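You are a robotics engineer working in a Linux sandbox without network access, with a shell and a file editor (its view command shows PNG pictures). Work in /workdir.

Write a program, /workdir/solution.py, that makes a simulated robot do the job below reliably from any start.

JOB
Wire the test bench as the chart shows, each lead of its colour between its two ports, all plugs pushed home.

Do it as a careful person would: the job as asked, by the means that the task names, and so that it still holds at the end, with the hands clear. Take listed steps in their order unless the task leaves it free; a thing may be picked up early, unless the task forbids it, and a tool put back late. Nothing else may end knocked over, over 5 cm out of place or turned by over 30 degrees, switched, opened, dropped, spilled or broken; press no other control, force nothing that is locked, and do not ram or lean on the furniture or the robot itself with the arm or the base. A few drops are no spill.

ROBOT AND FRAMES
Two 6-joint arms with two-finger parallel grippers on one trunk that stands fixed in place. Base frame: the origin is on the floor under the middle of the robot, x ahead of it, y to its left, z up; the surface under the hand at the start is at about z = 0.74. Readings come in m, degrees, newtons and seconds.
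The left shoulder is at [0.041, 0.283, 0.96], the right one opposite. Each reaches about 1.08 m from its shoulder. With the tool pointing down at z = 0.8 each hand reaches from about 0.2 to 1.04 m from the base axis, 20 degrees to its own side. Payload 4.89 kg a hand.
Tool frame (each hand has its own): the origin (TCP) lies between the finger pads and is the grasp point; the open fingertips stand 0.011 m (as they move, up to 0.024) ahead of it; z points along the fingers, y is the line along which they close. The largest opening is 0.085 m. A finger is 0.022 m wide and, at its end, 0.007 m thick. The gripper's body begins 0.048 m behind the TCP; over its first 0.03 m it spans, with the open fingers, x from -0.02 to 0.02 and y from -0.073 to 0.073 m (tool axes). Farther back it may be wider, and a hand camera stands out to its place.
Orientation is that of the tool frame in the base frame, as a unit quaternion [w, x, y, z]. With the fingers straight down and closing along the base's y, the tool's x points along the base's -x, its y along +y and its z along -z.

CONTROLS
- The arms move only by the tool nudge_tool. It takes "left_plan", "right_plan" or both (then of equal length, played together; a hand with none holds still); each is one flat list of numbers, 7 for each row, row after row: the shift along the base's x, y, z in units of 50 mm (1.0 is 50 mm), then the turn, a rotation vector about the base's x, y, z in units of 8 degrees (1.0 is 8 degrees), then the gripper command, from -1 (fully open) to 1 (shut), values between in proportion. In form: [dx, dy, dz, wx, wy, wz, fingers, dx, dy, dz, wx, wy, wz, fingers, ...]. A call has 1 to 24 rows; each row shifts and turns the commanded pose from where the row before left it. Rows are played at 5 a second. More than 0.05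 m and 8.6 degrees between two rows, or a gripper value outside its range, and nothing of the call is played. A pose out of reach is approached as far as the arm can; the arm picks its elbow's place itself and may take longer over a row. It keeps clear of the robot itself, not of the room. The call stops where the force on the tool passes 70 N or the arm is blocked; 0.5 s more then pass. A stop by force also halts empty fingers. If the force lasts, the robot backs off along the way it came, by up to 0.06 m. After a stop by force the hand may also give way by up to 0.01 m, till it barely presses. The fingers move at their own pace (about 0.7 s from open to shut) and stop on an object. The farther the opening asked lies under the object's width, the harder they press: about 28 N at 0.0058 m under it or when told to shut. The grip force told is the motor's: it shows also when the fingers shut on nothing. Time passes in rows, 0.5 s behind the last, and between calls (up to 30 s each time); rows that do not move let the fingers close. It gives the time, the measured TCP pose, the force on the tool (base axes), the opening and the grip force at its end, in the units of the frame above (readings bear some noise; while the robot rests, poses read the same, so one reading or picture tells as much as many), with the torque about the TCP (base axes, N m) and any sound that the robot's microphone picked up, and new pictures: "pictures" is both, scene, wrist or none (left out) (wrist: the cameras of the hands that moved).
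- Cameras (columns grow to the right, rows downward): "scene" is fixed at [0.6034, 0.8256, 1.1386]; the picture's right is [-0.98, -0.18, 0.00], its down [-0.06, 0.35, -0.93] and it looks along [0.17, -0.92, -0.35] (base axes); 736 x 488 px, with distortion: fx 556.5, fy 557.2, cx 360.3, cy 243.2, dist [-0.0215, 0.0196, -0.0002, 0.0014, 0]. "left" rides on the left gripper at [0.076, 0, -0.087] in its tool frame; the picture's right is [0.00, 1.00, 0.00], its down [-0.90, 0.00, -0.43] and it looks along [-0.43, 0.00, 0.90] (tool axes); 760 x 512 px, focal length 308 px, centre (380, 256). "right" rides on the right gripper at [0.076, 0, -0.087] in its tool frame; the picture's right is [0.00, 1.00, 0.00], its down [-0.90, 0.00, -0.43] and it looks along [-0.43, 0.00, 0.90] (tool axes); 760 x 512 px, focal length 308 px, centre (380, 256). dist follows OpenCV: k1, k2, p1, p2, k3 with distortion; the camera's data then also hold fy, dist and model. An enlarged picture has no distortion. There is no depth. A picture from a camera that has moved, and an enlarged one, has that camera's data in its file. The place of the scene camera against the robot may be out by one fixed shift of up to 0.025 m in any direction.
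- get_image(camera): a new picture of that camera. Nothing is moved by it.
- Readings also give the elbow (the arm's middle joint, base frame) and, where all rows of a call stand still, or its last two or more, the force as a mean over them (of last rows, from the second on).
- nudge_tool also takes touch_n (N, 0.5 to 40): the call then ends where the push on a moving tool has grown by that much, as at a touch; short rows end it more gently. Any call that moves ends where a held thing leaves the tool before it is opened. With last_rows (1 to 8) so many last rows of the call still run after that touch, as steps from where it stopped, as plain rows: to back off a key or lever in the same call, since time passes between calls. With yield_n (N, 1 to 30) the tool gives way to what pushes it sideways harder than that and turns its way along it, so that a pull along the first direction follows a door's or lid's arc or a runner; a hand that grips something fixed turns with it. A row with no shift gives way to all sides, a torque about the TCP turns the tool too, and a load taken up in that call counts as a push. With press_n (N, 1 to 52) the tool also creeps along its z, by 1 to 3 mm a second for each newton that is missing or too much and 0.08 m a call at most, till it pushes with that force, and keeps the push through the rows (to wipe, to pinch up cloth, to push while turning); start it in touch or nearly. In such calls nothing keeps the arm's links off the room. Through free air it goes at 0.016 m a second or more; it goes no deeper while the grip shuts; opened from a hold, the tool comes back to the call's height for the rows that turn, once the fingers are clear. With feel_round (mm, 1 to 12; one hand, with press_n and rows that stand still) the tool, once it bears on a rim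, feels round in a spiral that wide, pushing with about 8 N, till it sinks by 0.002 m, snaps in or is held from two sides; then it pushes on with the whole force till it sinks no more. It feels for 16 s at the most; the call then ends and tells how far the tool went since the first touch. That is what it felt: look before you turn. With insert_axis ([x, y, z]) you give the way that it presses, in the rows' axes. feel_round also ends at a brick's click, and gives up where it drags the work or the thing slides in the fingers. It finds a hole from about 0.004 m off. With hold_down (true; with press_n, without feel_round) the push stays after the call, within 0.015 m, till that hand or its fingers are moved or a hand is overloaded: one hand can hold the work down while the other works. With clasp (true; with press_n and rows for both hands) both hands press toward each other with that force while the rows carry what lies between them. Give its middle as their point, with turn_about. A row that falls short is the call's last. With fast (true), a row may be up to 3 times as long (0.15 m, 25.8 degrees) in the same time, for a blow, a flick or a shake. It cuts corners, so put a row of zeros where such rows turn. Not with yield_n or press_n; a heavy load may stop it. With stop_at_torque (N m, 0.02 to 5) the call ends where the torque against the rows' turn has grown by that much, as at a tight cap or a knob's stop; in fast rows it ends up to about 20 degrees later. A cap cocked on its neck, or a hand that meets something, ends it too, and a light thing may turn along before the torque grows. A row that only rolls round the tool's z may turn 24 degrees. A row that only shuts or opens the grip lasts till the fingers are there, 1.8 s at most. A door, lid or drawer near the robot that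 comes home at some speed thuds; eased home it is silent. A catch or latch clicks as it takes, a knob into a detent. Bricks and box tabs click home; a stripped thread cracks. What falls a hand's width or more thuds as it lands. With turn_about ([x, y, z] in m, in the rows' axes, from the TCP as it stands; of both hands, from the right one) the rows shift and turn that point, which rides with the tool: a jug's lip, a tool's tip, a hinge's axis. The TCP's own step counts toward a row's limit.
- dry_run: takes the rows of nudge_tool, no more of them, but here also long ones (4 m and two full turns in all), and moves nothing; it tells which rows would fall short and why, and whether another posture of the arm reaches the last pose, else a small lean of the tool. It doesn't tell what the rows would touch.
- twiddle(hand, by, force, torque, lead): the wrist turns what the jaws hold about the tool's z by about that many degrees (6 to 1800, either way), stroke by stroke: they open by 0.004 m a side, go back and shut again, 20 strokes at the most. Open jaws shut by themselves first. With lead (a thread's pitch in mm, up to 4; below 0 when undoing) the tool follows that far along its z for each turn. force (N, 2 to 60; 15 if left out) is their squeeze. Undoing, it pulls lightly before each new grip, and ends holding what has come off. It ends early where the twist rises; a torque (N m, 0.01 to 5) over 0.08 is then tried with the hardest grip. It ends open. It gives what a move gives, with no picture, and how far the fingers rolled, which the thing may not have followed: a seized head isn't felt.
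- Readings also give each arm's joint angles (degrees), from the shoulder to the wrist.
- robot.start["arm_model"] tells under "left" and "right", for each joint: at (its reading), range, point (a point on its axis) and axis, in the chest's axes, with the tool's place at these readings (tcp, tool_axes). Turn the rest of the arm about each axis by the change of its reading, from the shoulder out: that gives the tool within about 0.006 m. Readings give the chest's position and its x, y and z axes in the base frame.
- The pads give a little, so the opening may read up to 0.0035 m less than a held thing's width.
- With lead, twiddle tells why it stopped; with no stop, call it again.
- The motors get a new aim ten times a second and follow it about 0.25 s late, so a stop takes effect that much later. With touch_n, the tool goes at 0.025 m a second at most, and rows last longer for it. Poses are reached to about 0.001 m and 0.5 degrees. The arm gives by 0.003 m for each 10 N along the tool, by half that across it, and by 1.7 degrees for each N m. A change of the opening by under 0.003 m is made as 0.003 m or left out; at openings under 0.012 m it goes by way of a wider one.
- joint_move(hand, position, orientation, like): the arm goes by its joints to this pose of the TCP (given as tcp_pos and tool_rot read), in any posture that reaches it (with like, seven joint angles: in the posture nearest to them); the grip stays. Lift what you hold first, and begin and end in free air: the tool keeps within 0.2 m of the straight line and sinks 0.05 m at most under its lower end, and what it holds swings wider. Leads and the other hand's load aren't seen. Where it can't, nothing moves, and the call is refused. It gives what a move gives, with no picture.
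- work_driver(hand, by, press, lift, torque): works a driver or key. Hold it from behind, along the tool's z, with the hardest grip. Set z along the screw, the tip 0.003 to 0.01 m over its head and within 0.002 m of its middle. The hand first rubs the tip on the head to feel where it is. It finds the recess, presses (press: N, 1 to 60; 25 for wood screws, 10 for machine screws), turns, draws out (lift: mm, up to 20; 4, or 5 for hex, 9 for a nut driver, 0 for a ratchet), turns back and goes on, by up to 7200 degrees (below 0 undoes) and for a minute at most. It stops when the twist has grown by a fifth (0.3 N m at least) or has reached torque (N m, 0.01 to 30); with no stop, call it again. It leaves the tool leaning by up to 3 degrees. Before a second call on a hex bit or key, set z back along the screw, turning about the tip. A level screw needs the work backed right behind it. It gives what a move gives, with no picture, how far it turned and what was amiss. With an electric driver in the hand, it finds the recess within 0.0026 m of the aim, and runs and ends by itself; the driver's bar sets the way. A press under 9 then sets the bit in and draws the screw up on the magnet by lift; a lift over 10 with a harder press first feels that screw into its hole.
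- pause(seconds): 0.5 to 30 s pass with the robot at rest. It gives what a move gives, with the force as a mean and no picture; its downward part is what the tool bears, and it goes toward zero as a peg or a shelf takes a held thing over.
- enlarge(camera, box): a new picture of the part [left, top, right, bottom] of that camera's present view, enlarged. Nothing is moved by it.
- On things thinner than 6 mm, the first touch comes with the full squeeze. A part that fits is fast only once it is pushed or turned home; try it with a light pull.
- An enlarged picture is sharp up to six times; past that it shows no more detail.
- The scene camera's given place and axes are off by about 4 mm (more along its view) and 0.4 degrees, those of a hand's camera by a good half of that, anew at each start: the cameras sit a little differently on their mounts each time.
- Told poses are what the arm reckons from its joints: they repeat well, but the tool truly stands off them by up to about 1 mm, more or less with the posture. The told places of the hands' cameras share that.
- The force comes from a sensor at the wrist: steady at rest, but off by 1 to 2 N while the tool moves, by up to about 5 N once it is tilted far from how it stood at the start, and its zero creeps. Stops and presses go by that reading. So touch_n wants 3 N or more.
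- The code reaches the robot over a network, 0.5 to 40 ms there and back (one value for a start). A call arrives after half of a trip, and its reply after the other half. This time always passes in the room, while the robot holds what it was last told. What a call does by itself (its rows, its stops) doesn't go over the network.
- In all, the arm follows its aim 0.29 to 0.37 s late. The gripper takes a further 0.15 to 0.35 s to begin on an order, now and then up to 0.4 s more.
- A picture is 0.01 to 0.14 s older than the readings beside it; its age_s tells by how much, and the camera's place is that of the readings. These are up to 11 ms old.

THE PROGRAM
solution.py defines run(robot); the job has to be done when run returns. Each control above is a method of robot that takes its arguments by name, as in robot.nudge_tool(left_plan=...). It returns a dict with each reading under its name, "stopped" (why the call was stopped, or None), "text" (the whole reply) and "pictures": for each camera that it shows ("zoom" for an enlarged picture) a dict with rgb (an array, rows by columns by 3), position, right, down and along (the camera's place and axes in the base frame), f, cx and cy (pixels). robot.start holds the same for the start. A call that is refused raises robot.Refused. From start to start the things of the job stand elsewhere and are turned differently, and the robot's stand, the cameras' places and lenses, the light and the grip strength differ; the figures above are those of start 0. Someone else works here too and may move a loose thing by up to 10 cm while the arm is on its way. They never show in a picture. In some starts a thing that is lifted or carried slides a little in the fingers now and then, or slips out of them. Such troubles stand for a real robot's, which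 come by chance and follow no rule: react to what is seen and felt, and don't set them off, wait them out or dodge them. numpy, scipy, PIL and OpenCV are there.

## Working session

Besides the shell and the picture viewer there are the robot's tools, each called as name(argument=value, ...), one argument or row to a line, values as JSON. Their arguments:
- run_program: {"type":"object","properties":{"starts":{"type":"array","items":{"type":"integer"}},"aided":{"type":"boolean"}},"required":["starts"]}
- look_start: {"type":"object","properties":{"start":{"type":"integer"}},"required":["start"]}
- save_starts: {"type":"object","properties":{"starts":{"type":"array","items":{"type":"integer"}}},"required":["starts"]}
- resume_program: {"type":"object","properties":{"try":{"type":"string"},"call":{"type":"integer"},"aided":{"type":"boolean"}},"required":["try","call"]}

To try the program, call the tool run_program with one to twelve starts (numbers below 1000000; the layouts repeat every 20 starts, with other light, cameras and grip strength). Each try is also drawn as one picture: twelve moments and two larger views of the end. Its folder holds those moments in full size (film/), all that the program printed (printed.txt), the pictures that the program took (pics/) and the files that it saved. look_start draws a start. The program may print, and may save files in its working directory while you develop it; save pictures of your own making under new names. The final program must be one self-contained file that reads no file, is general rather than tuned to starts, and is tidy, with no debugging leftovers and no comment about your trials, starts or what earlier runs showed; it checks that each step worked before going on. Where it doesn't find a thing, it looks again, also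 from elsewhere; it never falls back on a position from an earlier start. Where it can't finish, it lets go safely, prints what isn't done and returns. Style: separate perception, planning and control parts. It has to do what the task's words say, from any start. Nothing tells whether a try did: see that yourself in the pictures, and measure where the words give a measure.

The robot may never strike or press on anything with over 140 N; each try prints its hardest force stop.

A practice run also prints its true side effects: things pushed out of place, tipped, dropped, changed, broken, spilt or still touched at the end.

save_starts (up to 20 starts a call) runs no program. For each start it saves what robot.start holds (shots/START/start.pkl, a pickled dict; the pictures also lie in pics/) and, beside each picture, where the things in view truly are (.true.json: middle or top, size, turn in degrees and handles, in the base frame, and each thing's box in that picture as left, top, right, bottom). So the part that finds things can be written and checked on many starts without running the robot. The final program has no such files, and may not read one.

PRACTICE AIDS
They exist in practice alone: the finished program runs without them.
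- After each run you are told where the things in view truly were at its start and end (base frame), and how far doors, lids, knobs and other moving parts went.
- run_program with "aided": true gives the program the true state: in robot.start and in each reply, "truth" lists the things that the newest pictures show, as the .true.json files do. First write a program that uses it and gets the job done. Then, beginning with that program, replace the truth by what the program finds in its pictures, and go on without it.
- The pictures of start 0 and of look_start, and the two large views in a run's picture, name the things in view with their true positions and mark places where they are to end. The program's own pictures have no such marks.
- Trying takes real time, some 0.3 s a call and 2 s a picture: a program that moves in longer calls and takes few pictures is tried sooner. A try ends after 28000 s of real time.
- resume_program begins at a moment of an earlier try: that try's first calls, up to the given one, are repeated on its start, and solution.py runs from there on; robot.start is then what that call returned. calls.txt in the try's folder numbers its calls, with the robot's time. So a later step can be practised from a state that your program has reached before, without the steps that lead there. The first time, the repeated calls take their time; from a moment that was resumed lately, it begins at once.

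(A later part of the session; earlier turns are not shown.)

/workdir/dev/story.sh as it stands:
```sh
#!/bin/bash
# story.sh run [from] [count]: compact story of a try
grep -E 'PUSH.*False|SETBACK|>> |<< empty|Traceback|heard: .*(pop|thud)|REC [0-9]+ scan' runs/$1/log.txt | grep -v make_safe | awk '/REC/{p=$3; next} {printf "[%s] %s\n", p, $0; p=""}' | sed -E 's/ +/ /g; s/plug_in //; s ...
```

run_program(
  starts=[0,1,8,14],
)

```text
start 0: the program ran to its end; ended at 865 s after 472 calls; force stops 0; side effects: none; picture: runs/013_start0/film.png
truly, at the start (base frame, m): white charging lead middle [0.811, 0.204, 0.744]; wide plug middle [0.768, 0.365, 0.744], turned 15.0 degrees; narrow plug middle [0.863, 0.049, 0.745], turned -156.0 degrees; white charging lead middle [0.736, 0.182, 0.742]; wide plug middle [0.72, 0.348, 0.744], turned 5.0 degrees; narrow plug middle [0.751, 0.018, 0.743], turned -175.0 degrees; white charging lead middle [0.822, 0.045, 0.743]; wide plug middle [0.826, 0.21, 0.744], turned 5.0 degrees; narrow plug middle [0.801, -0.118, 0.743], turned 172.0 degrees; white charging lead middle [0.849, 0.101, 0.742]; wide plug middle [0.847, 0.268, 0.744], turned 1.0 degrees; narrow plug middle [0.853, -0.063, 0.743], turned -178.0 degrees; red test lead middle [0.638, -0.337, 0.743]; red test plug middle [0.639, -0.169, 0.744], turned 0.0 degrees; red test plug middle [0.637, -0.504, 0.744], turned 180.0 degrees; black test lead middle [0.737, -0.381, 0.743]
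truly, at the end (base frame, m): white charging lead middle [0.819, 0.026, 0.762]; wide plug middle [0.893, 0.119, 0.78], turned -90.0 degrees; narrow plug middle [0.893, -0.063, 0.78], turned -90.0 degrees; white charging lead middle [0.821, -0.051, 0.762]; wide plug middle [0.893, 0.047, 0.78], turned -90.0 degrees; narrow plug middle [0.893, -0.147, 0.78], turned -90.0 degrees; white charging lead middle [0.821, 0.097, 0.759]; wide plug middle [0.893, 0.011, 0.78], turned -90.0 degrees; narrow plug middle [0.893, 0.193, 0.78], turned -90.0 degrees; white charging lead middle [0.822, 0.175, 0.762]; wide plug middle [0.893, 0.083, 0.78], turned -90.0 degrees; narrow plug middle [0.893, 0.277, 0.78], turned -90.0 degrees; red test lead middle [0.809, -0.286, 0.763]; red test plug middle [0.894, -0.225, 0.78], turned -90.0 degrees; red test plug middle [0.894, -0.356, 0.78], turned -90.0 degrees; black test lead middle [0.808, -0.285, 0.76]
0 setbacks; ['All eight leads are wired as the chart shows.']

start 1: the program ran to its end; ended at 948 s after 494 calls; force stops 0; side effects: none; picture: runs/013_start1/film.png
truly, at the start (base frame, m): white charging lead middle [0.697, 0.178, 0.742]; wide plug middle [0.734, 0.341, 0.744], turned -13.0 degrees; narrow plug middle [0.661, 0.018, 0.743], turned 167.0 degrees; white charging lead middle [0.834, 0.172, 0.742]; wide plug middle [0.836, 0.339, 0.744], turned -1.0 degrees; narrow plug middle [0.831, 0.008, 0.743], turned 179.0 degrees; white charging lead middle [0.756, 0.074, 0.742]; wide plug middle [0.784, 0.238, 0.744], turned -10.0 degrees; narrow plug middle [0.728, -0.089, 0.743], turned 170.0 degrees; white charging lead middle [0.853, 0.098, 0.743]; wide plug middle [0.84, 0.265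, 0.747], turned 3.0 degrees; narrow plug middle [0.869, -0.066, 0.743], turned -174.0 degrees; red test lead middle [0.694, -0.39, 0.743]; red test plug middle [0.71, -0.223, 0.744], turned -5.0 degrees; red test plug middle [0.679, -0.557, 0.744], turned 175.0 degrees; black test lead middle [0.845, -0.412, 0.743]
truly, at the end (base frame, m): white charging lead middle [0.821, 0.175, 0.763]; wide plug middle [0.893, 0.083, 0.78], turned -90.0 degrees; narrow plug middle [0.893, 0.277, 0.78], turned -90.0 degrees; white charging lead middle [0.82, -0.051, 0.765]; wide plug middle [0.893, 0.047, 0.78], turned -90.0 degrees; narrow plug middle [0.893, -0.147, 0.78], turned -90.0 degrees; white charging lead middle [0.82, 0.098, 0.76]; wide plug middle [0.893, 0.011, 0.78], turned -90.0 degrees; narrow plug middle [0.893, 0.193, 0.78], turned -90.0 degrees; white charging lead middle [0.82, 0.026, 0.76]; wide plug middle [0.893, 0.119, 0.78], turned -90.0 degrees; narrow plug middle [0.893, -0.063, 0.78], turned -90.0 degrees; red test lead middle [0.811, -0.279, 0.762]; red test plug middle [0.894, -0.356, 0.78], turned -90.0 degrees; red test plug middle [0.894, -0.225, 0.78], turned -90.0 degrees; black test lead middle [0.807, -0.284, 0.761]
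1 setbacks; ['All eight leads are wired as the chart shows.']

start 8: the program ran to its end; ended at 878 s after 472 calls; force stops 0; side effects: none; picture: runs/013_start8/film.png
truly, at the start (base frame, m): white charging lead middle [0.69, 0.193, 0.742]; wide plug middle [0.727, 0.354, 0.744], turned -10.0 degrees; narrow plug middle [0.656, 0.033, 0.743], turned 170.0 degrees; white charging lead middle [0.698, 0.142, 0.744]; wide plug middle [0.669, 0.307, 0.744], turned 9.0 degrees; narrow plug middle [0.727, -0.02, 0.743], turned -170.0 degrees; white charging lead middle [0.805, 0.009, 0.742]; wide plug middle [0.786, 0.175, 0.744], turned 6.0 degrees; narrow plug middle [0.823, -0.155, 0.743], turned -174.0 degrees; white charging lead middle [0.83, 0.202, 0.742]; wide plug middle [0.823, 0.368, 0.744], turned 2.0 degrees; narrow plug middle [0.837, 0.037, 0.743], turned -178.0 degrees; red test lead middle [0.675, -0.33, 0.743]; red test plug middle [0.699, -0.164, 0.744], turned -8.0 degrees; red test plug middle [0.65, -0.495, 0.744], turned 172.0 degrees; black test lead middle [0.727, -0.349, 0.743]
truly, at the end (base frame, m): white charging lead middle [0.821, 0.175, 0.763]; wide plug middle [0.893, 0.083, 0.78], turned -90.0 degrees; narrow plug middle [0.893, 0.277, 0.78], turned -90.0 degrees; white charging lead middle [0.819, 0.097, 0.761]; wide plug middle [0.893, 0.011, 0.78], turned -90.0 degrees; narrow plug middle [0.893, 0.193, 0.78], turned -90.0 degrees; white charging lead middle [0.82, 0.025, 0.759]; wide plug middle [0.893, 0.119, 0.78], turned -90.0 degrees; narrow plug middle [0.893, -0.063, 0.78], turned -90.0 degrees; white charging lead middle [0.821, -0.051, 0.763]; wide plug middle [0.893, 0.047, 0.78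], turned -90.0 degrees; narrow plug middle [0.893, -0.147, 0.78], turned -90.0 degrees; red test lead middle [0.809, -0.283, 0.766]; red test plug middle [0.894, -0.356, 0.78], turned -90.0 degrees; red test plug middle [0.894, -0.225, 0.78], turned -90.0 degrees; black test lead middle [0.805, -0.29, 0.761]
0 setbacks; ['All eight leads are wired as the chart shows.']

start 14: the program ran to its end; ended at 1010 s after 516 calls; force stops 0; side effects: none; picture: runs/013_start14/film.png
truly, at the start (base frame, m): white charging lead middle [0.715, 0.237, 0.742]; wide plug middle [0.773, 0.393, 0.744], turned -20.0 degrees; narrow plug middle [0.657, 0.082, 0.743], turned 160.0 degrees; white charging lead middle [0.861, 0.099, 0.743]; wide plug middle [0.875, 0.264, 0.744], turned 4.0 degrees; narrow plug middle [0.841, -0.063, 0.743], turned 179.0 degrees; white charging lead middle [0.874, 0.168, 0.743]; wide plug middle [0.86, 0.335, 0.744], turned 1.0 degrees; narrow plug middle [0.89, 0.004, 0.744], turned -177.0 degrees; white charging lead middle [0.856, 0.224, 0.744]; wide plug middle [0.841, 0.39, 0.744], turned 0.0 degrees; narrow plug middle [0.893, 0.065, 0.746], turned -160.0 degrees; red test lead middle [0.658, -0.187, 0.743]; red test plug middle [0.671, -0.02, 0.744], turned -4.0 degrees; red test plug middle [0.646, -0.354, 0.744], turned 176.0 degrees; black test lead middle [0.734, -0.274, 0.743]
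truly, at the end (base frame, m): white charging lead middle [0.82, -0.001, 0.764]; wide plug middle [0.893, 0.097, 0.78], turned -90.0 degrees; narrow plug middle [0.893, -0.097, 0.78], turned -90.0 degrees; white charging lead middle [0.819, 0.148, 0.761]; wide plug middle [0.893, 0.061, 0.78], turned -90.0 degrees; narrow plug middle [0.893, 0.243, 0.78], turned -90.0 degrees; white charging lead middle [0.82, 0.076, 0.759]; wide plug middle [0.893, 0.169, 0.78], turned -90.0 degrees; narrow plug middle [0.893, -0.013, 0.78], turned -90.0 degrees; white charging lead middle [0.823, 0.224, 0.761]; wide plug middle [0.893, 0.133, 0.78], turned -90.0 degrees; narrow plug middle [0.893, 0.327, 0.78], turned -90.0 degrees; red test lead middle [0.809, -0.236, 0.763]; red test plug middle [0.894, -0.175, 0.78], turned -89.0 degrees; red test plug middle [0.894, -0.306, 0.78], turned -90.0 degrees; black test lead middle [0.808, -0.235, 0.76]
2 setbacks; ['All eight leads are wired as the chart shows.']
```

```bash
cd /workdir; for r in 0 1 8 14; do echo == $r; grep -E 'LAND|SETBACK|>> (clear|rake)|RESET' runs/013_start$r/log.txt | cut -c1-140; done; ls runs/013_start0 runs/013_start0/film
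```

```text
== 0
  113 LAND blue err [  3. -16.] yaw -29 score 0.85 crowd 0.00
  219 LAND yellow err [5. 1.] yaw -20 score 0.86 crowd 0.00
  339 LAND black err [-2. -2.] yaw -9 score 0.77 crowd 0.00
  450 LAND red err [ 3. -6.] yaw -21 score 0.85 crowd 0.00
  501 >> clear left white wide (0.849,0.273,91) -> [0.6604 0.2035] yaw 100 rough False
  542 >> clear left white wide (0.769,0.370,103) -> [0.66   0.0835] yaw 90 rough False
  655 LAND white err [-15. -25.] yaw -27 score 0.93 crowd 0.00
  756 LAND white err [13. -8.] yaw 23 score 0.95 crowd 0.00
  863 LAND white err [-6. -8.] yaw -20 score 0.94 crowd 0.00
  978 LAND white err [4. 3.] yaw 23 score 0.94 crowd 0.00
== 1
   51 >> rake right yellow test (0.868,-0.135,85) from [ 0.8761 -0.1756  0.0263] to [ 0.8178 -0.1756  0.0263]
  130 LAND blue err [-11. -15.] yaw -18 score 0.86 crowd 0.00
  247 LAND yellow err [ -1. -17.] yaw -25 score 0.87 crowd 0.00
  369 LAND red err [ -2. -18.] yaw -26 score 0.85 crowd 0.00
  421 >> rake right black test (0.873,-0.250,77) from [ 0.8793 -0.2715  0.0263] to [ 0.8243 -0.2715  0.0263]
  513 LAND black err [-16. -34.] yaw -18 score 0.80 crowd 0.00
  564 >> clear left white wide (0.844,0.265,93) -> [0.7326 0.1575] yaw 80 rough False
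  583 !! SETBACK the fingers did not get a proper hold
  591 >> clear left white wide (0.835,0.341,88) -> [0.7176 0.1175] yaw 80 rough False
  689 LAND white err [59.  1.] yaw 45 score 0.94 crowd 0.00
  803 LAND white err [-22. -28.] yaw -27 score 0.93 crowd 0.00
  903 LAND white err [1. 4.] yaw 22 score 0.96 crowd 0.00
 1044 LAND white err [-6. -7.] yaw -20 score 0.95 crowd 0.00
== 8
   52 >> clear right yellow test (0.857,-0.076,89) -> [ 0.656  -0.3605] yaw -90 rough False
  148 LAND blue err [ 14. -31.] yaw -37 score 0.87 crowd 0.00
  256 LAND black err [-4. -9.] yaw -16 score 0.73 crowd 0.00
  375 LAND red err [ 6. 10.] yaw 21 score 0.89 crowd 0.00
  484 LAND yellow err [ -2. -17.] yaw -25 score 0.90 crowd 0.00
  535 >> clear left white wide (0.826,0.364,90) -> [0.7306 0.1955] yaw 80 rough False
  641 LAND white err [ 3. 53.] yaw 56 score 0.95 crowd 0.00
  747 LAND white err [12. -0.] yaw 24 score 0.96 crowd 0.00
  857 LAND white err [-19. -21.] yaw -22 score 0.95 crowd 0.00
  979 LAND white err [-8. -6.] yaw -19 score 0.94 crowd 0.00
== 14
  119 LAND yellow err [9. 7.] yaw -12 score 0.92 crowd 0.05
  127 !! SETBACK the fingers came down on something
  134 LAND yellow err [9. 6.] yaw -12 score 0.92 crowd 0.05
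  142 !! SETBACK the fingers came down on something
  149 LAND yellow err [9. 6.] yaw -12 score 0.91 crowd 0.05
  149 >> plug_in right RESET -> the right yellow socket roll -12 landing [ 0.8137 -0.1476  0.    ]
  214 LAND yellow err [  7. -13.] yaw -14 score 0.91 crowd 0.00
  344 LAND blue err [-25. -37.] yaw -27 score 0.89 crowd 0.00
  462 LAND black err [ -5. -11.] yaw -18 score 0.85 crowd 0.00
  574 LAND red err [  1. -17.] yaw -27 score 0.88 crowd 0.00
  626 >> clear left white wide (0.842,0.388,89) -> [0.7476 0.1695] yaw 80 rough False
  669 >> clear left white narrow (0.842,-0.065,-90) -> [ 0.7324 -0.0245] yaw -80 rough False
  764 LAND white err [ 7. 11.] yaw 30 score 0.96 crowd 0.00
  876 LAND white err [-5. -6.] yaw -22 score 0.96 crowd 0.00
 1000 LAND white err [11.  0.] yaw 25 score 0.96 crowd 0.00
 1153 LAND white err [-16. -17.] yaw -21 score 0.96 crowd 0.00
runs/013_start0:
calls.txt
film
film.png
log.txt
pics
printed.txt
rec
solution.py

runs/013_start0/film:
00_0s.png
01_36s.png
02_64s.png
03_101s.png
04_152s.png
05_191s.png
06_273s.png
07_342s.png
08_483s.png
09_666s.png
10_742s.png
11_865s.png
```

View /workdir/runs/013_start14/film.png

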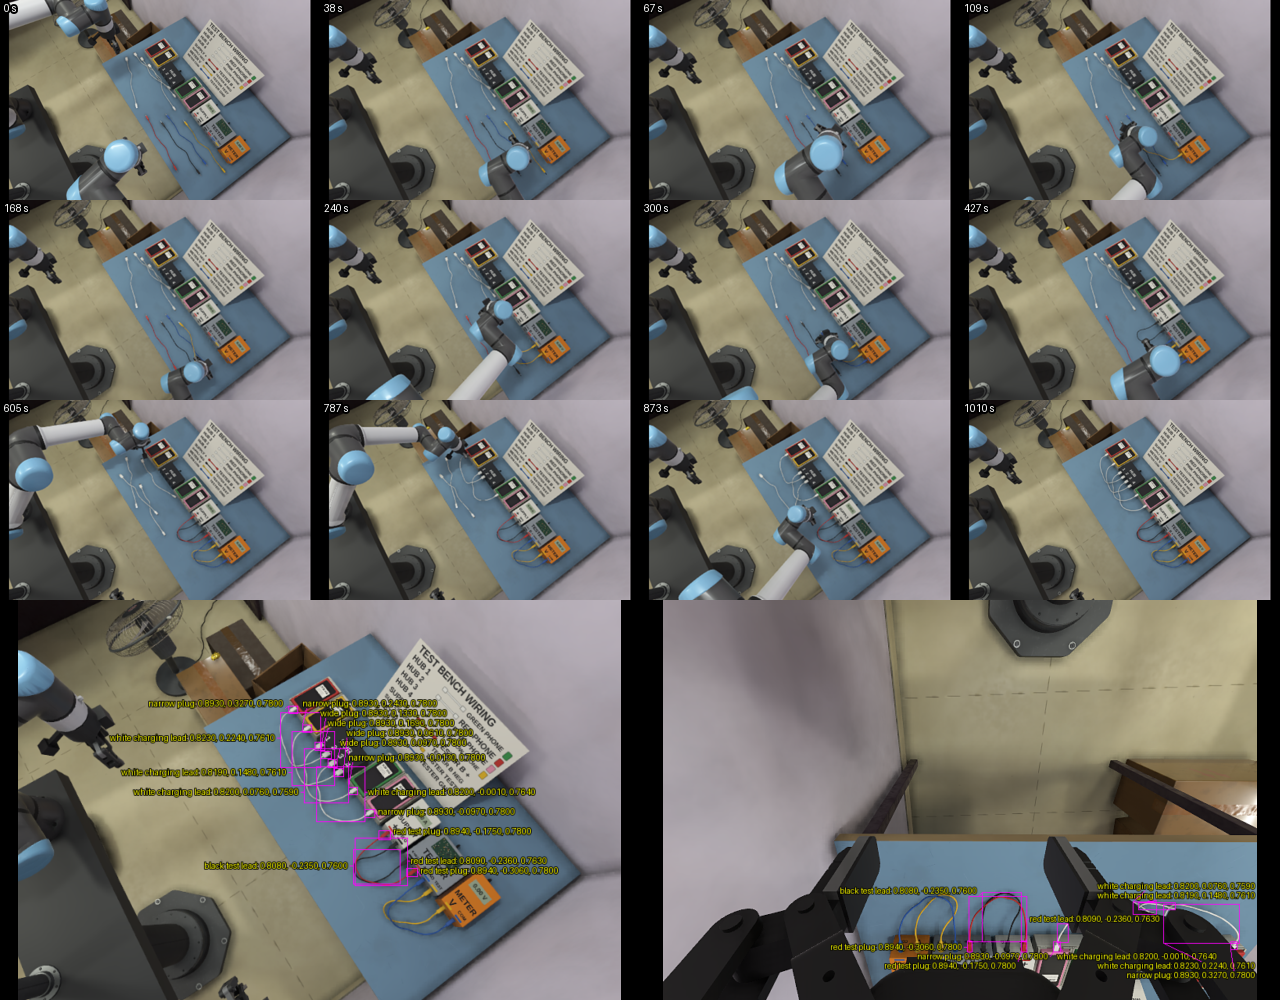

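```bash
cd /workdir; cp -r src /tmp/src_013
```

```text
(no output)
```

run_program(
  starts=[2,3,5,9,11,13,17,18],
)

```text
start 2: the program ran to its end; ended at 1448 s after 829 calls; force stops 0; side effects: none; picture: runs/014_start2/film.png
truly, at the start (base frame, m): white charging lead middle [0.68, 0.163, 0.743]; wide plug middle [0.651, 0.327, 0.744], turned 10.0 degrees; narrow plug middle [0.709, 0.001, 0.744], turned -170.0 degrees; white charging lead middle [0.702, 0.043, 0.742]; wide plug middle [0.74, 0.205, 0.744], turned -13.0 degrees; narrow plug middle [0.664, -0.117, 0.743], turned 167.0 degrees; white charging lead middle [0.796, 0.174, 0.743]; wide plug middle [0.814, 0.34, 0.744], turned -6.0 degrees; narrow plug middle [0.78, 0.01, 0.744], turned 174.0 degrees; white charging lead middle [0.772, 0.062, 0.743]; wide plug middle [0.766, 0.225, 0.745], turned 13.0 degrees; narrow plug middle [0.747, -0.1, 0.743], turned 170.0 degrees; red test lead middle [0.672, -0.361, 0.743]; red test plug middle [0.68, -0.193, 0.744], turned -3.0 degrees; red test plug middle [0.665, -0.528, 0.744], turned 177.0 degrees; black test lead middle [0.72, -0.329, 0.743]
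truly, at the end (base frame, m): white charging lead middle [0.788, 0.185, 0.763]; wide plug middle [0.819, 0.068, 0.747], turned -131.0 degrees; narrow plug middle [0.893, 0.275, 0.78], turned -86.0 degrees; white charging lead middle [0.782, 0.107, 0.753]; wide plug middle [0.845, 0.031, 0.754], turned -71.0 degrees; narrow plug middle [0.746, 0.076, 0.754], turned -165.0 degrees; white charging lead middle [0.756, -0.014, 0.752]; wide plug middle [0.893, 0.047, 0.78], turned -90.0 degrees; narrow plug middle [0.677, -0.124, 0.747], turned 113.0 degrees; white charging lead middle [0.741, -0.059, 0.743]; wide plug middle [0.728, 0.037, 0.744], turned 145.0 degrees; narrow plug middle [0.861, -0.029, 0.745], turned 136.0 degrees; red test lead middle [0.809, -0.284, 0.762]; red test plug middle [0.894, -0.225, 0.78], turned -90.0 degrees; red test plug middle [0.894, -0.356, 0.78], turned -91.0 degrees; black test lead middle [0.809, -0.291, 0.761]
55 setbacks; ['Not done: the white lead from hub port 4 to the yellow phone.']

start 3: the program ran to its end; ended at 905 s after 484 calls; force stops 0; side effects: none; picture: runs/014_start3/film.png
truly, at the start (base frame, m): white charging lead middle [0.714, 0.006, 0.742]; wide plug middle [0.705, 0.172, 0.744], turned 3.0 degrees; narrow plug middle [0.722, -0.159, 0.743], turned -177.0 degrees; white charging lead middle [0.839, 0.176, 0.742]; wide plug middle [0.838, 0.343, 0.744], turned 0.0 degrees; narrow plug middle [0.84, 0.011, 0.743], turned -180.0 degrees; white charging lead middle [0.771, 0.143, 0.742]; wide plug middle [0.782, 0.31, 0.744], turned -4.0 degrees; narrow plug middle [0.76, -0.021, 0.743], turned 176.0 degrees; white charging lead middle [0.784, 0.064, 0.742]; wide plug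 middle [0.81, 0.229, 0.744], turned -9.0 degrees; narrow plug middle [0.758, -0.099, 0.743], turned 170.0 degrees; red test lead middle [0.681, -0.377, 0.743]; red test plug middle [0.678, -0.21, 0.744], turned 1.0 degrees; red test plug middle [0.685, -0.545, 0.744], turned -179.0 degrees; black test lead middle [0.754, -0.352, 0.743]
truly, at the end (base frame, m): white charging lead middle [0.822, 0.175, 0.762]; wide plug middle [0.893, 0.083, 0.78], turned -90.0 degrees; narrow plug middle [0.893, 0.277, 0.78], turned -90.0 degrees; white charging lead middle [0.818, 0.026, 0.763]; wide plug middle [0.893, 0.119, 0.78], turned -90.0 degrees; narrow plug middle [0.893, -0.063, 0.78], turned -90.0 degrees; white charging lead middle [0.82, 0.097, 0.76]; wide plug middle [0.893, 0.011, 0.78], turned -90.0 degrees; narrow plug middle [0.893, 0.193, 0.78], turned -90.0 degrees; white charging lead middle [0.822, -0.051, 0.76]; wide plug middle [0.893, 0.047, 0.78], turned -90.0 degrees; narrow plug middle [0.893, -0.147, 0.78], turned -90.0 degrees; red test lead middle [0.809, -0.284, 0.763]; red test plug middle [0.894, -0.225, 0.78], turned -90.0 degrees; red test plug middle [0.894, -0.356, 0.78], turned -90.0 degrees; black test lead middle [0.808, -0.29, 0.761]
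0 setbacks; ['All eight leads are wired as the chart shows.']

start 5: the program ran to its end; ended at 890 s after 484 calls; force stops 0; side effects: none; picture: runs/014_start5/film.png
truly, at the start (base frame, m): white charging lead middle [0.672, 0.216, 0.742]; wide plug middle [0.668, 0.383, 0.744], turned 1.0 degrees; narrow plug middle [0.676, 0.051, 0.743], turned -179.0 degrees; white charging lead middle [0.753, 0.08, 0.744]; wide plug middle [0.752, 0.247, 0.745], turned 3.0 degrees; narrow plug middle [0.754, -0.084, 0.743], turned -178.0 degrees; white charging lead middle [0.774, 0.15, 0.744]; wide plug middle [0.781, 0.316, 0.744], turned -2.0 degrees; narrow plug middle [0.786, -0.013, 0.744], turned -169.0 degrees; white charging lead middle [0.856, 0.209, 0.742]; wide plug middle [0.841, 0.375, 0.744], turned 5.0 degrees; narrow plug middle [0.871, 0.045, 0.743], turned -175.0 degrees; red test lead middle [0.667, -0.188, 0.743]; red test plug middle [0.667, -0.021, 0.744], turned 0.0 degrees; red test plug middle [0.671, -0.356, 0.744], turned -179.0 degrees; black test lead middle [0.706, -0.296, 0.743]
truly, at the end (base frame, m): white charging lead middle [0.821, 0.226, 0.763]; wide plug middle [0.893, 0.133, 0.78], turned -90.0 degrees; narrow plug middle [0.893, 0.327, 0.78], turned -90.0 degrees; white charging lead middle [0.82, 0.004, 0.764]; wide plug middle [0.893, 0.097, 0.78], turned 90.0 degrees; narrow plug middle [0.893, -0.097, 0.78], turned 90.0 degrees; white charging lead middle [0.821, 0.146, 0.76]; wide plug middle [0.893, 0.061, 0.78], turned -90.0 degrees; narrow plug middle [0.893, 0.243, 0.78], turned -90.0 degrees; white charging lead middle [0.819, 0.076, 0.76]; wide plug middle [0.893, 0.169, 0.78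], turned -90.0 degrees; narrow plug middle [0.893, -0.012, 0.78], turned -90.0 degrees; red test lead middle [0.811, -0.234, 0.759]; red test plug middle [0.894, -0.306, 0.78], turned -90.0 degrees; red test plug middle [0.894, -0.175, 0.78], turned -90.0 degrees; black test lead middle [0.807, -0.235, 0.762]
0 setbacks; ['All eight leads are wired as the chart shows.']

start 9: the program ran to its end; ended at 930 s after 506 calls; force stops 0; side effects: none; picture: runs/014_start9/film.png
truly, at the start (base frame, m): white charging lead middle [0.683, 0.116, 0.742]; wide plug middle [0.664, 0.281, 0.744], turned 7.0 degrees; narrow plug middle [0.702, -0.048, 0.743], turned -173.0 degrees; white charging lead middle [0.745, 0.139, 0.742]; wide plug middle [0.74, 0.306, 0.744], turned 2.0 degrees; narrow plug middle [0.75, -0.026, 0.743], turned -178.0 degrees; white charging lead middle [0.809, 0.051, 0.742]; wide plug middle [0.801, 0.217, 0.744], turned 3.0 degrees; narrow plug middle [0.817, -0.114, 0.743], turned -177.0 degrees; white charging lead middle [0.843, 0.11, 0.742]; wide plug middle [0.854, 0.277, 0.744], turned -4.0 degrees; narrow plug middle [0.832, -0.054, 0.743], turned 176.0 degrees; red test lead middle [0.674, -0.288, 0.743]; red test plug middle [0.665, -0.121, 0.744], turned 3.0 degrees; red test plug middle [0.683, -0.455, 0.744], turned -177.0 degrees; black test lead middle [0.727, -0.343, 0.743]
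truly, at the end (base frame, m): white charging lead middle [0.819, 0.097, 0.762]; wide plug middle [0.893, 0.011, 0.78], turned -90.0 degrees; narrow plug middle [0.893, 0.193, 0.78], turned -90.0 degrees; white charging lead middle [0.82, -0.051, 0.764]; wide plug middle [0.893, 0.047, 0.78], turned -90.0 degrees; narrow plug middle [0.893, -0.146, 0.78], turned -90.0 degrees; white charging lead middle [0.819, 0.025, 0.759]; wide plug middle [0.893, 0.119, 0.78], turned -90.0 degrees; narrow plug middle [0.893, -0.063, 0.78], turned -90.0 degrees; white charging lead middle [0.821, 0.175, 0.764]; wide plug middle [0.893, 0.083, 0.78], turned -90.0 degrees; narrow plug middle [0.893, 0.277, 0.78], turned -90.0 degrees; red test lead middle [0.81, -0.286, 0.761]; red test plug middle [0.894, -0.225, 0.78], turned -90.0 degrees; red test plug middle [0.894, -0.356, 0.78], turned -90.0 degrees; black test lead middle [0.805, -0.285, 0.762]
1 setbacks; ['All eight leads are wired as the chart shows.']

start 11: the program ran to its end; ended at 916 s after 484 calls; force stops 0; side effects: none; picture: runs/014_start11/film.png
truly, at the start (base frame, m): white charging lead middle [0.684, 0.157, 0.742]; wide plug middle [0.677, 0.324, 0.744], turned 2.0 degrees; narrow plug middle [0.69, -0.007, 0.743], turned -178.0 degrees; white charging lead middle [0.716, 0.076, 0.742]; wide plug middle [0.744, 0.24, 0.744], turned -10.0 degrees; narrow plug middle [0.687, -0.087, 0.743], turned 170.0 degrees; white charging lead middle [0.823, 0.055, 0.742]; wide plug middle [0.851, 0.218, 0.744], turned -9.0 degrees; narrow plug middle [0.784, -0.105, 0.743], turned 167.0 degrees; white charging lead middle [0.815, 0.12, 0.744]; wide plug middle [0.801, 0.287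, 0.744], turned 1.0 degrees; narrow plug middle [0.822, -0.045, 0.744], turned 175.0 degrees; red test lead middle [0.665, -0.331, 0.743]; red test plug middle [0.645, -0.165, 0.744], turned 7.0 degrees; red test plug middle [0.685, -0.498, 0.744], turned -173.0 degrees; black test lead middle [0.73, -0.359, 0.743]
truly, at the end (base frame, m): white charging lead middle [0.821, 0.175, 0.764]; wide plug middle [0.893, 0.083, 0.78], turned -90.0 degrees; narrow plug middle [0.893, 0.277, 0.78], turned -90.0 degrees; white charging lead middle [0.819, 0.026, 0.761]; wide plug middle [0.893, 0.119, 0.78], turned -90.0 degrees; narrow plug middle [0.893, -0.063, 0.78], turned -90.0 degrees; white charging lead middle [0.82, 0.097, 0.76]; wide plug middle [0.893, 0.011, 0.78], turned -90.0 degrees; narrow plug middle [0.893, 0.193, 0.78], turned -90.0 degrees; white charging lead middle [0.823, -0.051, 0.759]; wide plug middle [0.893, 0.047, 0.78], turned -90.0 degrees; narrow plug middle [0.893, -0.147, 0.78], turned -90.0 degrees; red test lead middle [0.809, -0.286, 0.763]; red test plug middle [0.894, -0.225, 0.78], turned -90.0 degrees; red test plug middle [0.894, -0.356, 0.78], turned -90.0 degrees; black test lead middle [0.808, -0.286, 0.76]
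0 setbacks; ['All eight leads are wired as the chart shows.']

start 13: the program ran to its end; ended at 939 s after 489 calls; force stops 0; side effects: none; picture: runs/014_start13/film.png
truly, at the start (base frame, m): white charging lead middle [0.673, 0.108, 0.742]; wide plug middle [0.655, 0.274, 0.744], turned 6.0 degrees; narrow plug middle [0.69, -0.056, 0.743], turned -174.0 degrees; white charging lead middle [0.804, 0.038, 0.743]; wide plug middle [0.751, 0.196, 0.744], turned 14.0 degrees; narrow plug middle [0.858, -0.119, 0.743], turned -166.0 degrees; white charging lead middle [0.836, 0.202, 0.742]; wide plug middle [0.832, 0.369, 0.744], turned 1.0 degrees; narrow plug middle [0.838, 0.037, 0.743], turned 180.0 degrees; white charging lead middle [0.794, -0.006, 0.743]; wide plug middle [0.784, 0.158, 0.744], turned 13.0 degrees; narrow plug middle [0.777, -0.169, 0.743], turned 174.0 degrees; red test lead middle [0.714, -0.405, 0.743]; red test plug middle [0.696, -0.239, 0.744], turned 6.0 degrees; red test plug middle [0.732, -0.572, 0.744], turned -174.0 degrees; black test lead middle [0.731, -0.302, 0.743]
truly, at the end (base frame, m): white charging lead middle [0.821, 0.175, 0.763]; wide plug middle [0.893, 0.083, 0.78], turned -90.0 degrees; narrow plug middle [0.893, 0.277, 0.78], turned -90.0 degrees; white charging lead middle [0.819, 0.026, 0.761]; wide plug middle [0.893, 0.119, 0.78], turned -90.0 degrees; narrow plug middle [0.893, -0.062, 0.78], turned -90.0 degrees; white charging lead middle [0.821, -0.051, 0.761]; wide plug middle [0.893, 0.047, 0.78], turned -90.0 degrees; narrow plug middle [0.893, -0.147, 0.78], turned -90.0 degrees; white charging lead middle [0.82, 0.097, 0.76]; wide plug middle [0.893, 0.011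, 0.78], turned -90.0 degrees; narrow plug middle [0.893, 0.193, 0.78], turned -90.0 degrees; red test lead middle [0.81, -0.287, 0.762]; red test plug middle [0.894, -0.356, 0.78], turned -90.0 degrees; red test plug middle [0.894, -0.225, 0.78], turned -90.0 degrees; black test lead middle [0.808, -0.284, 0.76]
0 setbacks; ['All eight leads are wired as the chart shows.']

start 17: the program ran to its end; ended at 842 s after 456 calls; force stops 0; side effects: none; picture: runs/014_start17/film.png
truly, at the start (base frame, m): white charging lead middle [0.671, 0.058, 0.743]; wide plug middle [0.652, 0.224, 0.744], turned 6.0 degrees; narrow plug middle [0.69, -0.105, 0.744], turned -174.0 degrees; white charging lead middle [0.689, -0.053, 0.742]; wide plug middle [0.712, 0.111, 0.744], turned -5.0 degrees; narrow plug middle [0.651, -0.213, 0.743], turned 165.0 degrees; white charging lead middle [0.745, 0.031, 0.742]; wide plug middle [0.731, 0.197, 0.744], turned 5.0 degrees; narrow plug middle [0.759, -0.133, 0.743], turned -175.0 degrees; white charging lead middle [0.811, -0.033, 0.742]; wide plug middle [0.85, 0.129, 0.744], turned -14.0 degrees; narrow plug middle [0.771, -0.194, 0.743], turned 166.0 degrees; red test lead middle [0.676, -0.395, 0.743]; red test plug middle [0.683, -0.228, 0.744], turned -3.0 degrees; red test plug middle [0.668, -0.562, 0.744], turned 177.0 degrees; black test lead middle [0.707, -0.455, 0.743]
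truly, at the end (base frame, m): white charging lead middle [0.821, 0.076, 0.763]; wide plug middle [0.893, -0.017, 0.78], turned -90.0 degrees; narrow plug middle [0.893, 0.177, 0.78], turned -90.0 degrees; white charging lead middle [0.819, -0.003, 0.761]; wide plug middle [0.893, -0.089, 0.78], turned -90.0 degrees; narrow plug middle [0.893, 0.093, 0.78], turned -90.0 degrees; white charging lead middle [0.82, -0.151, 0.764]; wide plug middle [0.893, -0.053, 0.78], turned -90.0 degrees; narrow plug middle [0.893, -0.247, 0.78], turned -90.0 degrees; white charging lead middle [0.82, -0.075, 0.759]; wide plug middle [0.893, 0.019, 0.78], turned -90.0 degrees; narrow plug middle [0.893, -0.163, 0.78], turned -90.0 degrees; red test lead middle [0.809, -0.383, 0.766]; red test plug middle [0.894, -0.456, 0.78], turned -90.0 degrees; red test plug middle [0.894, -0.325, 0.78], turned -90.0 degrees; black test lead middle [0.805, -0.391, 0.76]
0 setbacks; ['All eight leads are wired as the chart shows.']

start 18: the program ran to its end; ended at 856 s after 460 calls; force stops 0; side effects: none; picture: runs/014_start18/film.png
truly, at the start (base frame, m): white charging lead middle [0.738, 0.126, 0.743]; wide plug middle [0.726, 0.292, 0.744], turned 8.0 degrees; narrow plug middle [0.749, -0.038, 0.743], turned -173.0 degrees; white charging lead middle [0.808, 0.139, 0.742]; wide plug middle [0.766, 0.3, 0.744], turned 6.0 degrees; narrow plug middle [0.866, -0.015, 0.743], turned -163.0 degrees; white charging lead middle [0.747, 0.059, 0.742]; wide plug middle [0.704, 0.22, 0.744], turned 18.0 degrees; narrow plug middle [0.785, -0.101, 0.743], turned -167.0 degrees; white charging lead middle [0.826, 0.143, 0.744]; wide plug middle [0.828, 0.308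, 0.744], turned 2.0 degrees; narrow plug middle [0.82, -0.021, 0.743], turned -178.0 degrees; red test lead middle [0.697, -0.43, 0.744]; red test plug middle [0.711, -0.264, 0.746], turned -10.0 degrees; red test plug middle [0.698, -0.597, 0.744], turned -178.0 degrees; black test lead middle [0.693, -0.358, 0.744]
truly, at the end (base frame, m): white charging lead middle [0.82, 0.048, 0.76]; wide plug middle [0.893, -0.039, 0.78], turned -90.0 degrees; narrow plug middle [0.893, 0.143, 0.78], turned -90.0 degrees; white charging lead middle [0.823, 0.125, 0.76]; wide plug middle [0.893, 0.033, 0.78], turned -90.0 degrees; narrow plug middle [0.893, 0.227, 0.78], turned -90.0 degrees; white charging lead middle [0.822, -0.101, 0.76]; wide plug middle [0.893, -0.003, 0.78], turned -90.0 degrees; narrow plug middle [0.893, -0.197, 0.78], turned -90.0 degrees; white charging lead middle [0.819, -0.023, 0.762]; wide plug middle [0.893, 0.069, 0.78], turned -90.0 degrees; narrow plug middle [0.893, -0.113, 0.78], turned -90.0 degrees; red test lead middle [0.809, -0.336, 0.763]; red test plug middle [0.894, -0.406, 0.78], turned -90.0 degrees; red test plug middle [0.894, -0.275, 0.78], turned -90.0 degrees; black test lead middle [0.806, -0.334, 0.761]
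0 setbacks; ['All eight leads are wired as the chart shows.']
```

```bash
cd /workdir; dev/story.sh 014_start2 1 70; cat dev/scans.py
```

```text
[] 1 >> survey 
[8] 56 >> right blue test (0.857,-0.462,-79) -> the right blue socket roll -20 landing [ 0.745 -0.2534 0. ]
[20] 131 >> right blue test (0.737,-0.270,96) -> the left blue socket
[32] 185 >> right yellow test (0.839,-0.103,62) -> the right yellow socket roll -12 landing [ 0.7447 -0.2135 0. ]
[44] 260 >> right yellow test (0.744,-0.225,95) -> the left yellow socket
[56] 328 >> right black test (0.717,-0.159,90) -> the right black socket landing [ 0.8155 -0.0306 0. ]
[68] 420 >> right black test (0.812,-0.053,73) -> the left black socket
[80] 480 >> right red test (0.679,-0.190,88) -> the left red socket landing [ 0.7207 -0.4671 0. ]
[92] 563 >> right red test (0.723,-0.443,-89) -> the right red socket
[104] 635 >> left wide (0.810,0.347,83) -> hub port 3 landing [ 0.7211 -0.1949 0. ]
[116] 736 !! no plug was found that can be taken
[120] 741 >> left RESET -> hub port 3 landing [ 0.7 -0.1808 0. ]
[] 759 mv l t490 21 [0.842 0.0534 0.0625] 0.1 20.2 0.2 F [0.4 0.5 0.9] gap 0.016 heard: pop
[130] 833 >> right narrow (0.711,-0.143,-49) -> the pink phone
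[134] 848 !! the fingers did not get a proper hold
[136] 855 >> right narrow (0.709,-0.143,-50) -> the pink phone
[140] 873 !! the fingers did not get a proper hold
[142] 881 >> right RESET -> hub port 3 landing [ 0.7433 -0.2067 0. ]
[] 898 mv r t584 21 [0.8423 0.0535 0.0623] 0.1 20.2 0.1 F [ 0.7 -0.8 0.7] gap 0.016 heard: pop
[152] 971 >> right narrow (0.826,-0.060,59) -> the pink phone
[156] 991 !! the fingers did not get a proper hold
[158] 997 >> right narrow (0.826,-0.063,56) -> the pink phone
[162] 1011 !! the fingers did not get a proper hold
[164] 1020 >> right RESET -> hub port 3 landing [ 0.7665 -0.2173 0. ]
[] 1034 mv r t678 21 [0.842 0.0531 0.063 ] -0.1 20.0 -0.0 F [ 0.7 -0.8 0.4] gap 0.016 heard: pop
[174] 1097 >> right narrow (0.739,-0.163,-47) -> the pink phone
[178] 1117 !! the fingers did not get a proper hold
[180] 1123 >> right narrow (0.741,-0.162,-43) -> the pink phone
[184] 1138 !! the fingers did not get a proper hold
[186] 1144 >> left RESET -> hub port 3 landing [ 0.6802 -0.1655 0. ]
[] 1166 mv l t772 21 [0.8422 0.0535 0.0627] -0.3 20.0 0.1 F [1.3 0.8 0.4] gap 0.016 heard: pop
[196] 1241 >> right narrow (0.689,-0.152,-76) -> the pink phone
[200] 1259 !! the fingers did not get a proper hold
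[202] 1266 >> right narrow (0.690,-0.150,-73) -> the pink phone
[206] 1284 !! the fingers did not get a proper hold
[208] 1293 >> left RESET -> hub port 3 landing [ 0.7211 -0.1948 0. ]
[] 1309 mv l t872 21 [0.8423 0.0536 0.0623] -0.1 19.9 -0.1 F [0.8 0.4 0.4] gap 0.016 heard: pop
[218] 1375 >> right narrow (0.663,-0.115,-102) -> the pink phone
[230] 1444 >> left wide (0.717,0.101,94) -> hub port 4 landing [0.7214 0.2663 0. ]
[234] 1513 !! the plug does not show clearly in the fingers
[242] 1536 >> clear left narrow (0.766,0.085,-79) -> [0.7304 0.3245] yaw 80
[246] 1542 !! something lies in the fingers' way
[248] 1550 >> left wide (0.656,0.129,115) -> hub port 2 landing [0.699 0.3243 0. ]
[260] 1624 >> left narrow (0.691,0.310,105) -> the red phone
[272] 1677 >> clear left narrow (0.864,-0.023,26) -> [0.7154 0.3645] yaw 80
[276] 1681 !! the plug no longer lies where it was seen
[278] 1688 >> clear left narrow (0.863,-0.023,25) -> [0.7154 0.3645] yaw 80
[282] 1695 !! the plug no longer lies where it was seen
[284] 1704 >> rake left narrow (0.863,-0.023,-148) from [ 0.8772 -0.0232 0.0263] to [ 0.8343 -0.0232 0.0263]
[288] 1736 >> clear left narrow (0.761,0.089,-87) -> [0.7154 0.3645] yaw 80
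[292] 1752 !! the fingers came down on something
[294] 1765 >> clear left narrow (0.760,0.088,-86) -> [0.7154 0.3645] yaw 80 rough True
[298] 1784 !! the fingers did not get a proper hold
[300] 1790 >> clear left narrow (0.756,0.085,-81) -> [0.7154 0.3645] yaw 80 rough True
[304] 1807 !! the fingers did not get a proper hold
[306] 1814 >> clear left narrow (0.749,0.081,-77) -> [0.7154 0.3645] yaw 80
[310] 1826 !! the fingers came down on something
[312] 1838 >> rake left wide (0.869,0.006,-2) from [0.831 0.1225 0.0263] to [0.7921 0.1225 0.0263]
[] 1867 mv l t1242 3 [0.7817 0.1232 0.0873] -0.2 15.2 0.1 F [ 0.2 -0.1 0.1] gap 0.0044 heard: pop
[] 1867 >> recheck 1
[] 1867 >> empty_among 
[] 1902 << empty_among ['hub port 2']
[342] 1913 !! no plug was found that can be taken
   x12
[] 1981 >> recheck 0
[] 1981 >> empty_among 
[] 2011 << empty_among []
[412] 2021 !! no plug was found that can be taken
   x12
[] 2093 >> recheck 0
"""python3 dev/scans.py run:n,n,n [run:n...] [-c cols] [-s scale]"""
exec(open('/workdir/dev/lib.py').read())
A=sys.argv[1:]; opt=lambda k,d: float(A[A.index(k)+1]) if k in A else d
ims=[]
for a in A:
    if ':' not in a: continue
    run,ns=a.split(':')
    for n in map(int,ns.split(',')):
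        f=sorted(f for f in recs(run,'scan')+recs(run,'close')*('-n' in A) if int(os.path.basename(f)[:4])<=n)[-1]
        d=load(f); sc=Scan(*d); im=draw_scan(sc,d[0],opt('-s',0.45)); 
        if 'close' not in f: im=im[:,:int(1300*opt('-s',0.45))] if '-w' not in A else im
        ims.append(text(im,tag(f)))
sheet(ims,int(opt('-c',2)))
```

```bash
cd /workdir; for r in 3 5 9 11 13 17 18; do echo == $r; grep -E 'LAND white|SETBACK|RESET|PUSH.*False' runs/014_start$r/log.txt | cut -c1-150; done
```

```text
== 3
  115 PUSH right test False from [-5.3  0.1 -0.7] to [ 9.2 -0.6 -0.4] port [ 0.9026 -0.5241  0.04  ] tilt 22 prot 3.2
  135 >> plug_in right RESET -> the right blue socket roll -20 landing [ 0.8131 -0.2394  0.    ]
  499 PUSH right test False from [-4.8 -0.4 -0.4] to [10.9 -0.4 -0.2] port [ 0.9037 -0.3248  0.04  ] tilt 21 prot 3.2
  647 PUSH right test False from [-4.8 -0.7 -0.2] to [11.1 -0.4 -0.2] port [ 0.9037 -0.2279  0.04  ] tilt 22 prot 3.8
  875 LAND white err [ 18. -14.] yaw 19 score 0.97 crowd 0.00
 1033 LAND white err [-4. -8.] yaw -22 score 0.97 crowd 0.00
 1177 LAND white err [-5. -5.] yaw -20 score 0.97 crowd 0.00
 1321 LAND white err [11. -2.] yaw 25 score 0.97 crowd 0.00
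== 5
  395 >> plug_in right RESET -> the left red socket roll 0 landing [ 0.6814 -0.3893  0.    ]
  872 LAND white err [-0. -3.] yaw -15 score 0.95 crowd 0.00
 1012 LAND white err [13. 14.] yaw 34 score 0.95 crowd 0.00
 1148 LAND white err [20. 19.] yaw 33 score 0.96 crowd 0.00
 1293 LAND white err [44. -3.] yaw -50 score 0.95 crowd 0.00
== 9
  237 PUSH right test False from [-4.7 -0.7 -0.8] to [ 7.  -0.  -0.1] port [ 0.9053 -0.5223  0.04  ] tilt 21 prot 2.3
  273 PUSH right test False from [-9.5 -0.2 -0.1] to [ 8.4 -1.1 -3.3] port [ 0.9115 -0.5234  0.037 ] tilt 21 prot 2.8
  281 !! SETBACK the plug did not stay in its port
  520 PUSH right test False from [-5.   0.  -0.2] to [ 0.8  0.3 -0.3] port [ 0.9042 -0.3566  0.04  ] tilt 21 prot 3.6
  935 LAND white err [9. 1.] yaw 27 score 0.96 crowd 0.00
 1067 LAND white err [-5. 32.] yaw 37 score 0.97 crowd 0.00
 1218 LAND white err [-8. -9.] yaw -21 score 0.96 crowd 0.00
 1348 LAND white err [-0. -1.] yaw -22 score 0.96 crowd 0.00
== 11
  858 LAND white err [13. -4.] yaw 26 score 0.96 crowd 0.00
 1015 LAND white err [-14. -24.] yaw -28 score 0.95 crowd 0.00
 1152 LAND white err [8. 7.] yaw 28 score 0.95 crowd 0.00
 1300 LAND white err [-5. -9.] yaw -21 score 0.95 crowd 0.00
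== 13
  895 LAND white err [ -5. -13.] yaw -22 score 0.95 crowd 0.00
 1027 LAND white err [13. -6.] yaw 24 score 0.96 crowd 0.00
 1174 LAND white err [18. -1.] yaw 29 score 0.95 crowd 0.00
 1321 LAND white err [ 39. -17.] yaw -54 score 0.95 crowd 0.00
== 17
  744 LAND white err [ 59. -16.] yaw 45 score 0.95 crowd 0.00
  899 LAND white err [-18.  12.] yaw 16 score 0.97 crowd 0.00
 1045 LAND white err [ -4. -13.] yaw -25 score 0.96 crowd 0.00
 1192 LAND white err [62. 12.] yaw -48 score 0.94 crowd 0.00
== 18
  804 LAND white err [-35. -48.] yaw -27 score 0.97 crowd 0.00
  954 LAND white err [-5. 10.] yaw 29 score 0.97 crowd 0.00
 1092 LAND white err [-12. -21.] yaw -28 score 0.95 crowd 0.00
 1228 LAND white err [-0. 19.] yaw 30 score 0.96 crowd 0.00
```

```bash
cd /workdir; python3 dev/scans.py 014_start2:104,116,120,130,152,174,196,218 -c 4 -s 0.38; sed -n '/ 635 /,/ 760 /p' runs/014_start2/log.txt | cut -c1-230 | head -50
```

```text
  635 TRACE white [30.  30.   1.4 30. ] [[0.663, -0.115], [0.707, 0.005], [0.779, 0.015], [0.746, -0.096]]
  635 PLAN Plugging [2, 2, 2, 2] 0.2s
  635 >> plug_in left white wide (0.810,0.347,83) -> hub port 3 roll 0 landing [ 0.7211 -0.1949  0.    ]
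  640    mv r t424 12 [ 0.4019 -0.3267  0.3199] 0.5 -0.1 0.1 F [-0.7  0.2  1.6] gap 0.0852  
  644    mv l t429 16 [0.8133 0.3767 0.126 ] 83.2 19.7 -0.1 F [ 0.9 -0.4  1.1] gap 0.0244  
  645 REC 108 scan whiW(0.813,0.347,85|0.97|0.00)
  647    mv l t431 5 [0.8112 0.337  0.0397] 85.2 20.3 0.2 F [ 0.9 -0.5  1.1] gap 0.0244  
  650    mv l t433 11 [0.8121 0.3373 0.0263] 85.2 20.3 0.2 F [ 0.7 -0.5  1.5] gap 0.0244 {'touch_n': 4.0} stopped in row 10 (left hand): the force on the tool changed by as much as was asked; the commanded pose now lies on the row
  651    mv l t434 1 [0.812  0.3371 0.0278] 85.2 20.3 0.2 F [ 1.2 -0.2  0.6] gap 0.0244  
  651 << touch_down True level -0.3 felt [-0.3]
  652    mv l t436 0 [0.812  0.3371 0.0278] 85.2 20.3 0.2 F [ 1.4 -0.4  0.5] gap 0.016  
  673    mv l t443 26 [ 0.7399 -0.1183  0.3404] 76.1 20.1 -18.1 F [1.4 0.7 0.7] gap 0.016  
  691    mv l t450 26 [0.7827 0.0542 0.0632] 0.1 19.8 0.1 F [0.6 0.4 0.9] gap 0.016  
  695 REC 110 measure_hold front [-11.4541  -0.2765  30.6088] tilt 21.3 prot 2.7 share 0.78 2.6s
  699 REC 112 locate_port (array([0.9031, 0.0534, 0.04  ]), 0.9614540739158882) 0.1s
  704    mv l t455 5 [0.8515 0.0535 0.0654] 0.2 21.3 0.0 F [0.5 0.1 0.4] gap 0.016  
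  705 REC 114 locate_port (array([0.9039, 0.0538, 0.04  ]), 0.9451692923297983) 0.1s
  707    mv l t456 1 [0.8646 0.0535 0.0636] 0.2 21.3 0.0 F [0.6 0.1 0.8] gap 0.016  
  709    mv l t457 1 [0.8679 0.0545 0.0642] 0.2 21.3 0.0 F [ 0.6 -0.1  0.4] gap 0.016  
  717    mv l t462 19 [0.8843 0.0534 0.0637] 0.1 20.4 0.2 F [-1.3 -0.   0.3] gap 0.016 {'touch_n': 21.0} stopped in row 19 (left hand): the force on the tool changed by as much as was asked; the commanded pose now lies on the row'
  717 PUSH left wide True from [-5.2  0.5 -0.2] to [10.7 -0.5 -1.1] port [0.9039 0.0538 0.04  ] tilt 21 prot 2.7
  720    mv l t463 0 [0.8847 0.0544 0.0645] 0.1 21.2 0.1 F [0.4 0.  0.8] gap 0.0208  
  721    mv l t464 1 [0.8816 0.0548 0.0623] 0.1 21.2 0.1 F [1.1 0.2 1.1] gap 0.0208  
  722    mv l t466 0 [0.8814 0.0541 0.0627] -0.1 21.2 -0.1 F [ 0.9 -2.3  0.8] gap 0.016  
  727    mv l t468 12 [0.8817 0.0538 0.063 ] 0.2 20.7 0.3 F [-1.6 -0.2  2. ] gap 0.016 {'touch_n': 21.0} stopped in row 8 (left hand): the force on the tool changed by as much as was asked; the commanded pose now lies on the row's
  727 AGAIN left wide False from [-5.2  0.5 -0.2] to [ 8.4 -0.  -1.7] port [0.9039 0.0538 0.04  ] tilt 21 prot 2.7
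  729    mv l t469 0 [0.8825 0.0543 0.0628] 0.2 21.2 -0.1 F [0.5 0.6 0.6] gap 0.0236  
  730    mv l t471 3 [0.861  0.0549 0.1183] 0.2 21.2 -0.1 F [0.5 0.1 0.4] gap 0.0236  
  732    mv l t473 7 [ 0.7196 -0.0706  0.3212] 0.1 6.1 0.1 F [ 0.6 -0.1  0.5] gap 0.0852  
  735 REC 116 scan whiN(0.663,-0.115,-102|0.96|0.00) whiW(0.648,0.333,100|0.87|0.00) whiW(0.738,0.211,76|0.87|0.00) whiW(0.710,0.065,78|0.81|0.21) whiN(0.727,-0.082,84|0.78|0.37) whiN(0.707,0.005,-76|0.78|0.16) whiN(0.787,-0.007,9
  736 TRACE white [30.  16.3 30.  28.1 16.6] [[0.663, -0.115], [0.727, -0.082], [0.707, 0.005], [0.787, -0.007], [0.729, -0.112]]
  736 LAND white none
  736 !! SETBACK no plug was found that can be taken
  736 SAY Setback: no plug was found that can be taken.
  736 >> make_safe 
  739    mv l t477 4 [0.721  0.0492 0.3217] -0.1 6.1 -0.1 F [ 0.8 -0.6  0.3] gap 0.0852  
  741 REC 120 scan whiW(0.738,0.211,76|0.97|0.00) whiN(0.663,-0.115,-102|0.96|0.00) whiW(0.648,0.334,99|0.95|0.00) whiN(0.727,-0.084,84|0.85|0.35) whiW(0.709,0.064,80|0.83|0.20) whiN(0.707,0.005,-76|0.79|0.16) whiN(0.786,-0.007,97
  741 TRACE white [30. 18. 30. 22.] [[0.663, -0.115], [0.727, -0.084], [0.707, 0.005], [0.786, -0.007]]
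  741 LAND white none
  741 >> plug_in left RESET -> hub port 3 roll 0 landing [ 0.7    -0.1808  0.    ]
  745    mv l t481 8 [0.862  0.0542 0.1193] 0.0 19.7 -0.1 F [0.1 0.5 1. ] gap 0.0244  
  747    mv l t483 6 [0.8817 0.0541 0.0629] 0.1 20.2 0.2 F [0.5 0.3 1.1] gap 0.0244  
  749    mv l t485 0 [0.8816 0.054  0.0628] 0.1 20.2 0.1 F [-0.1 -0.1  1. ] gap 0.016  
  759    mv l t490 21 [0.842  0.0534 0.0625] 0.1 20.2 0.2 F [0.4 0.5 0.9] gap 0.016   heard: pop
  772    mv l t497 25 [ 0.7259 -0.106   0.3711] 70.0 20.1 -18.0 F [1.  1.  0.7] gap 0.016  
  786    mv l t504 26 [0.783  0.0549 0.0622] 0.2 20.1 -0.1 F [0.5 0.5 0.6] gap 0.016  
  790 REC 124 measure_hold front [-13.2751   0.0048  28.8877] tilt 23.0 prot 3.9 share 0.79 2.5s
  796 REC 126 locate_port (array([0.9037, 0.0536, 0.04  ]), 0.9587381736417745) 0.1s
  802    mv l t509 5 [0.8505 0.0533 0.0611] 0.2 23.0 0.0 F [0.5 0.6 0.3] gap 0.016  
  803 REC 128 locate_port (array([0.9045, 0.054 , 0.04  ]), 0.9424045106428715) 0.1s
```

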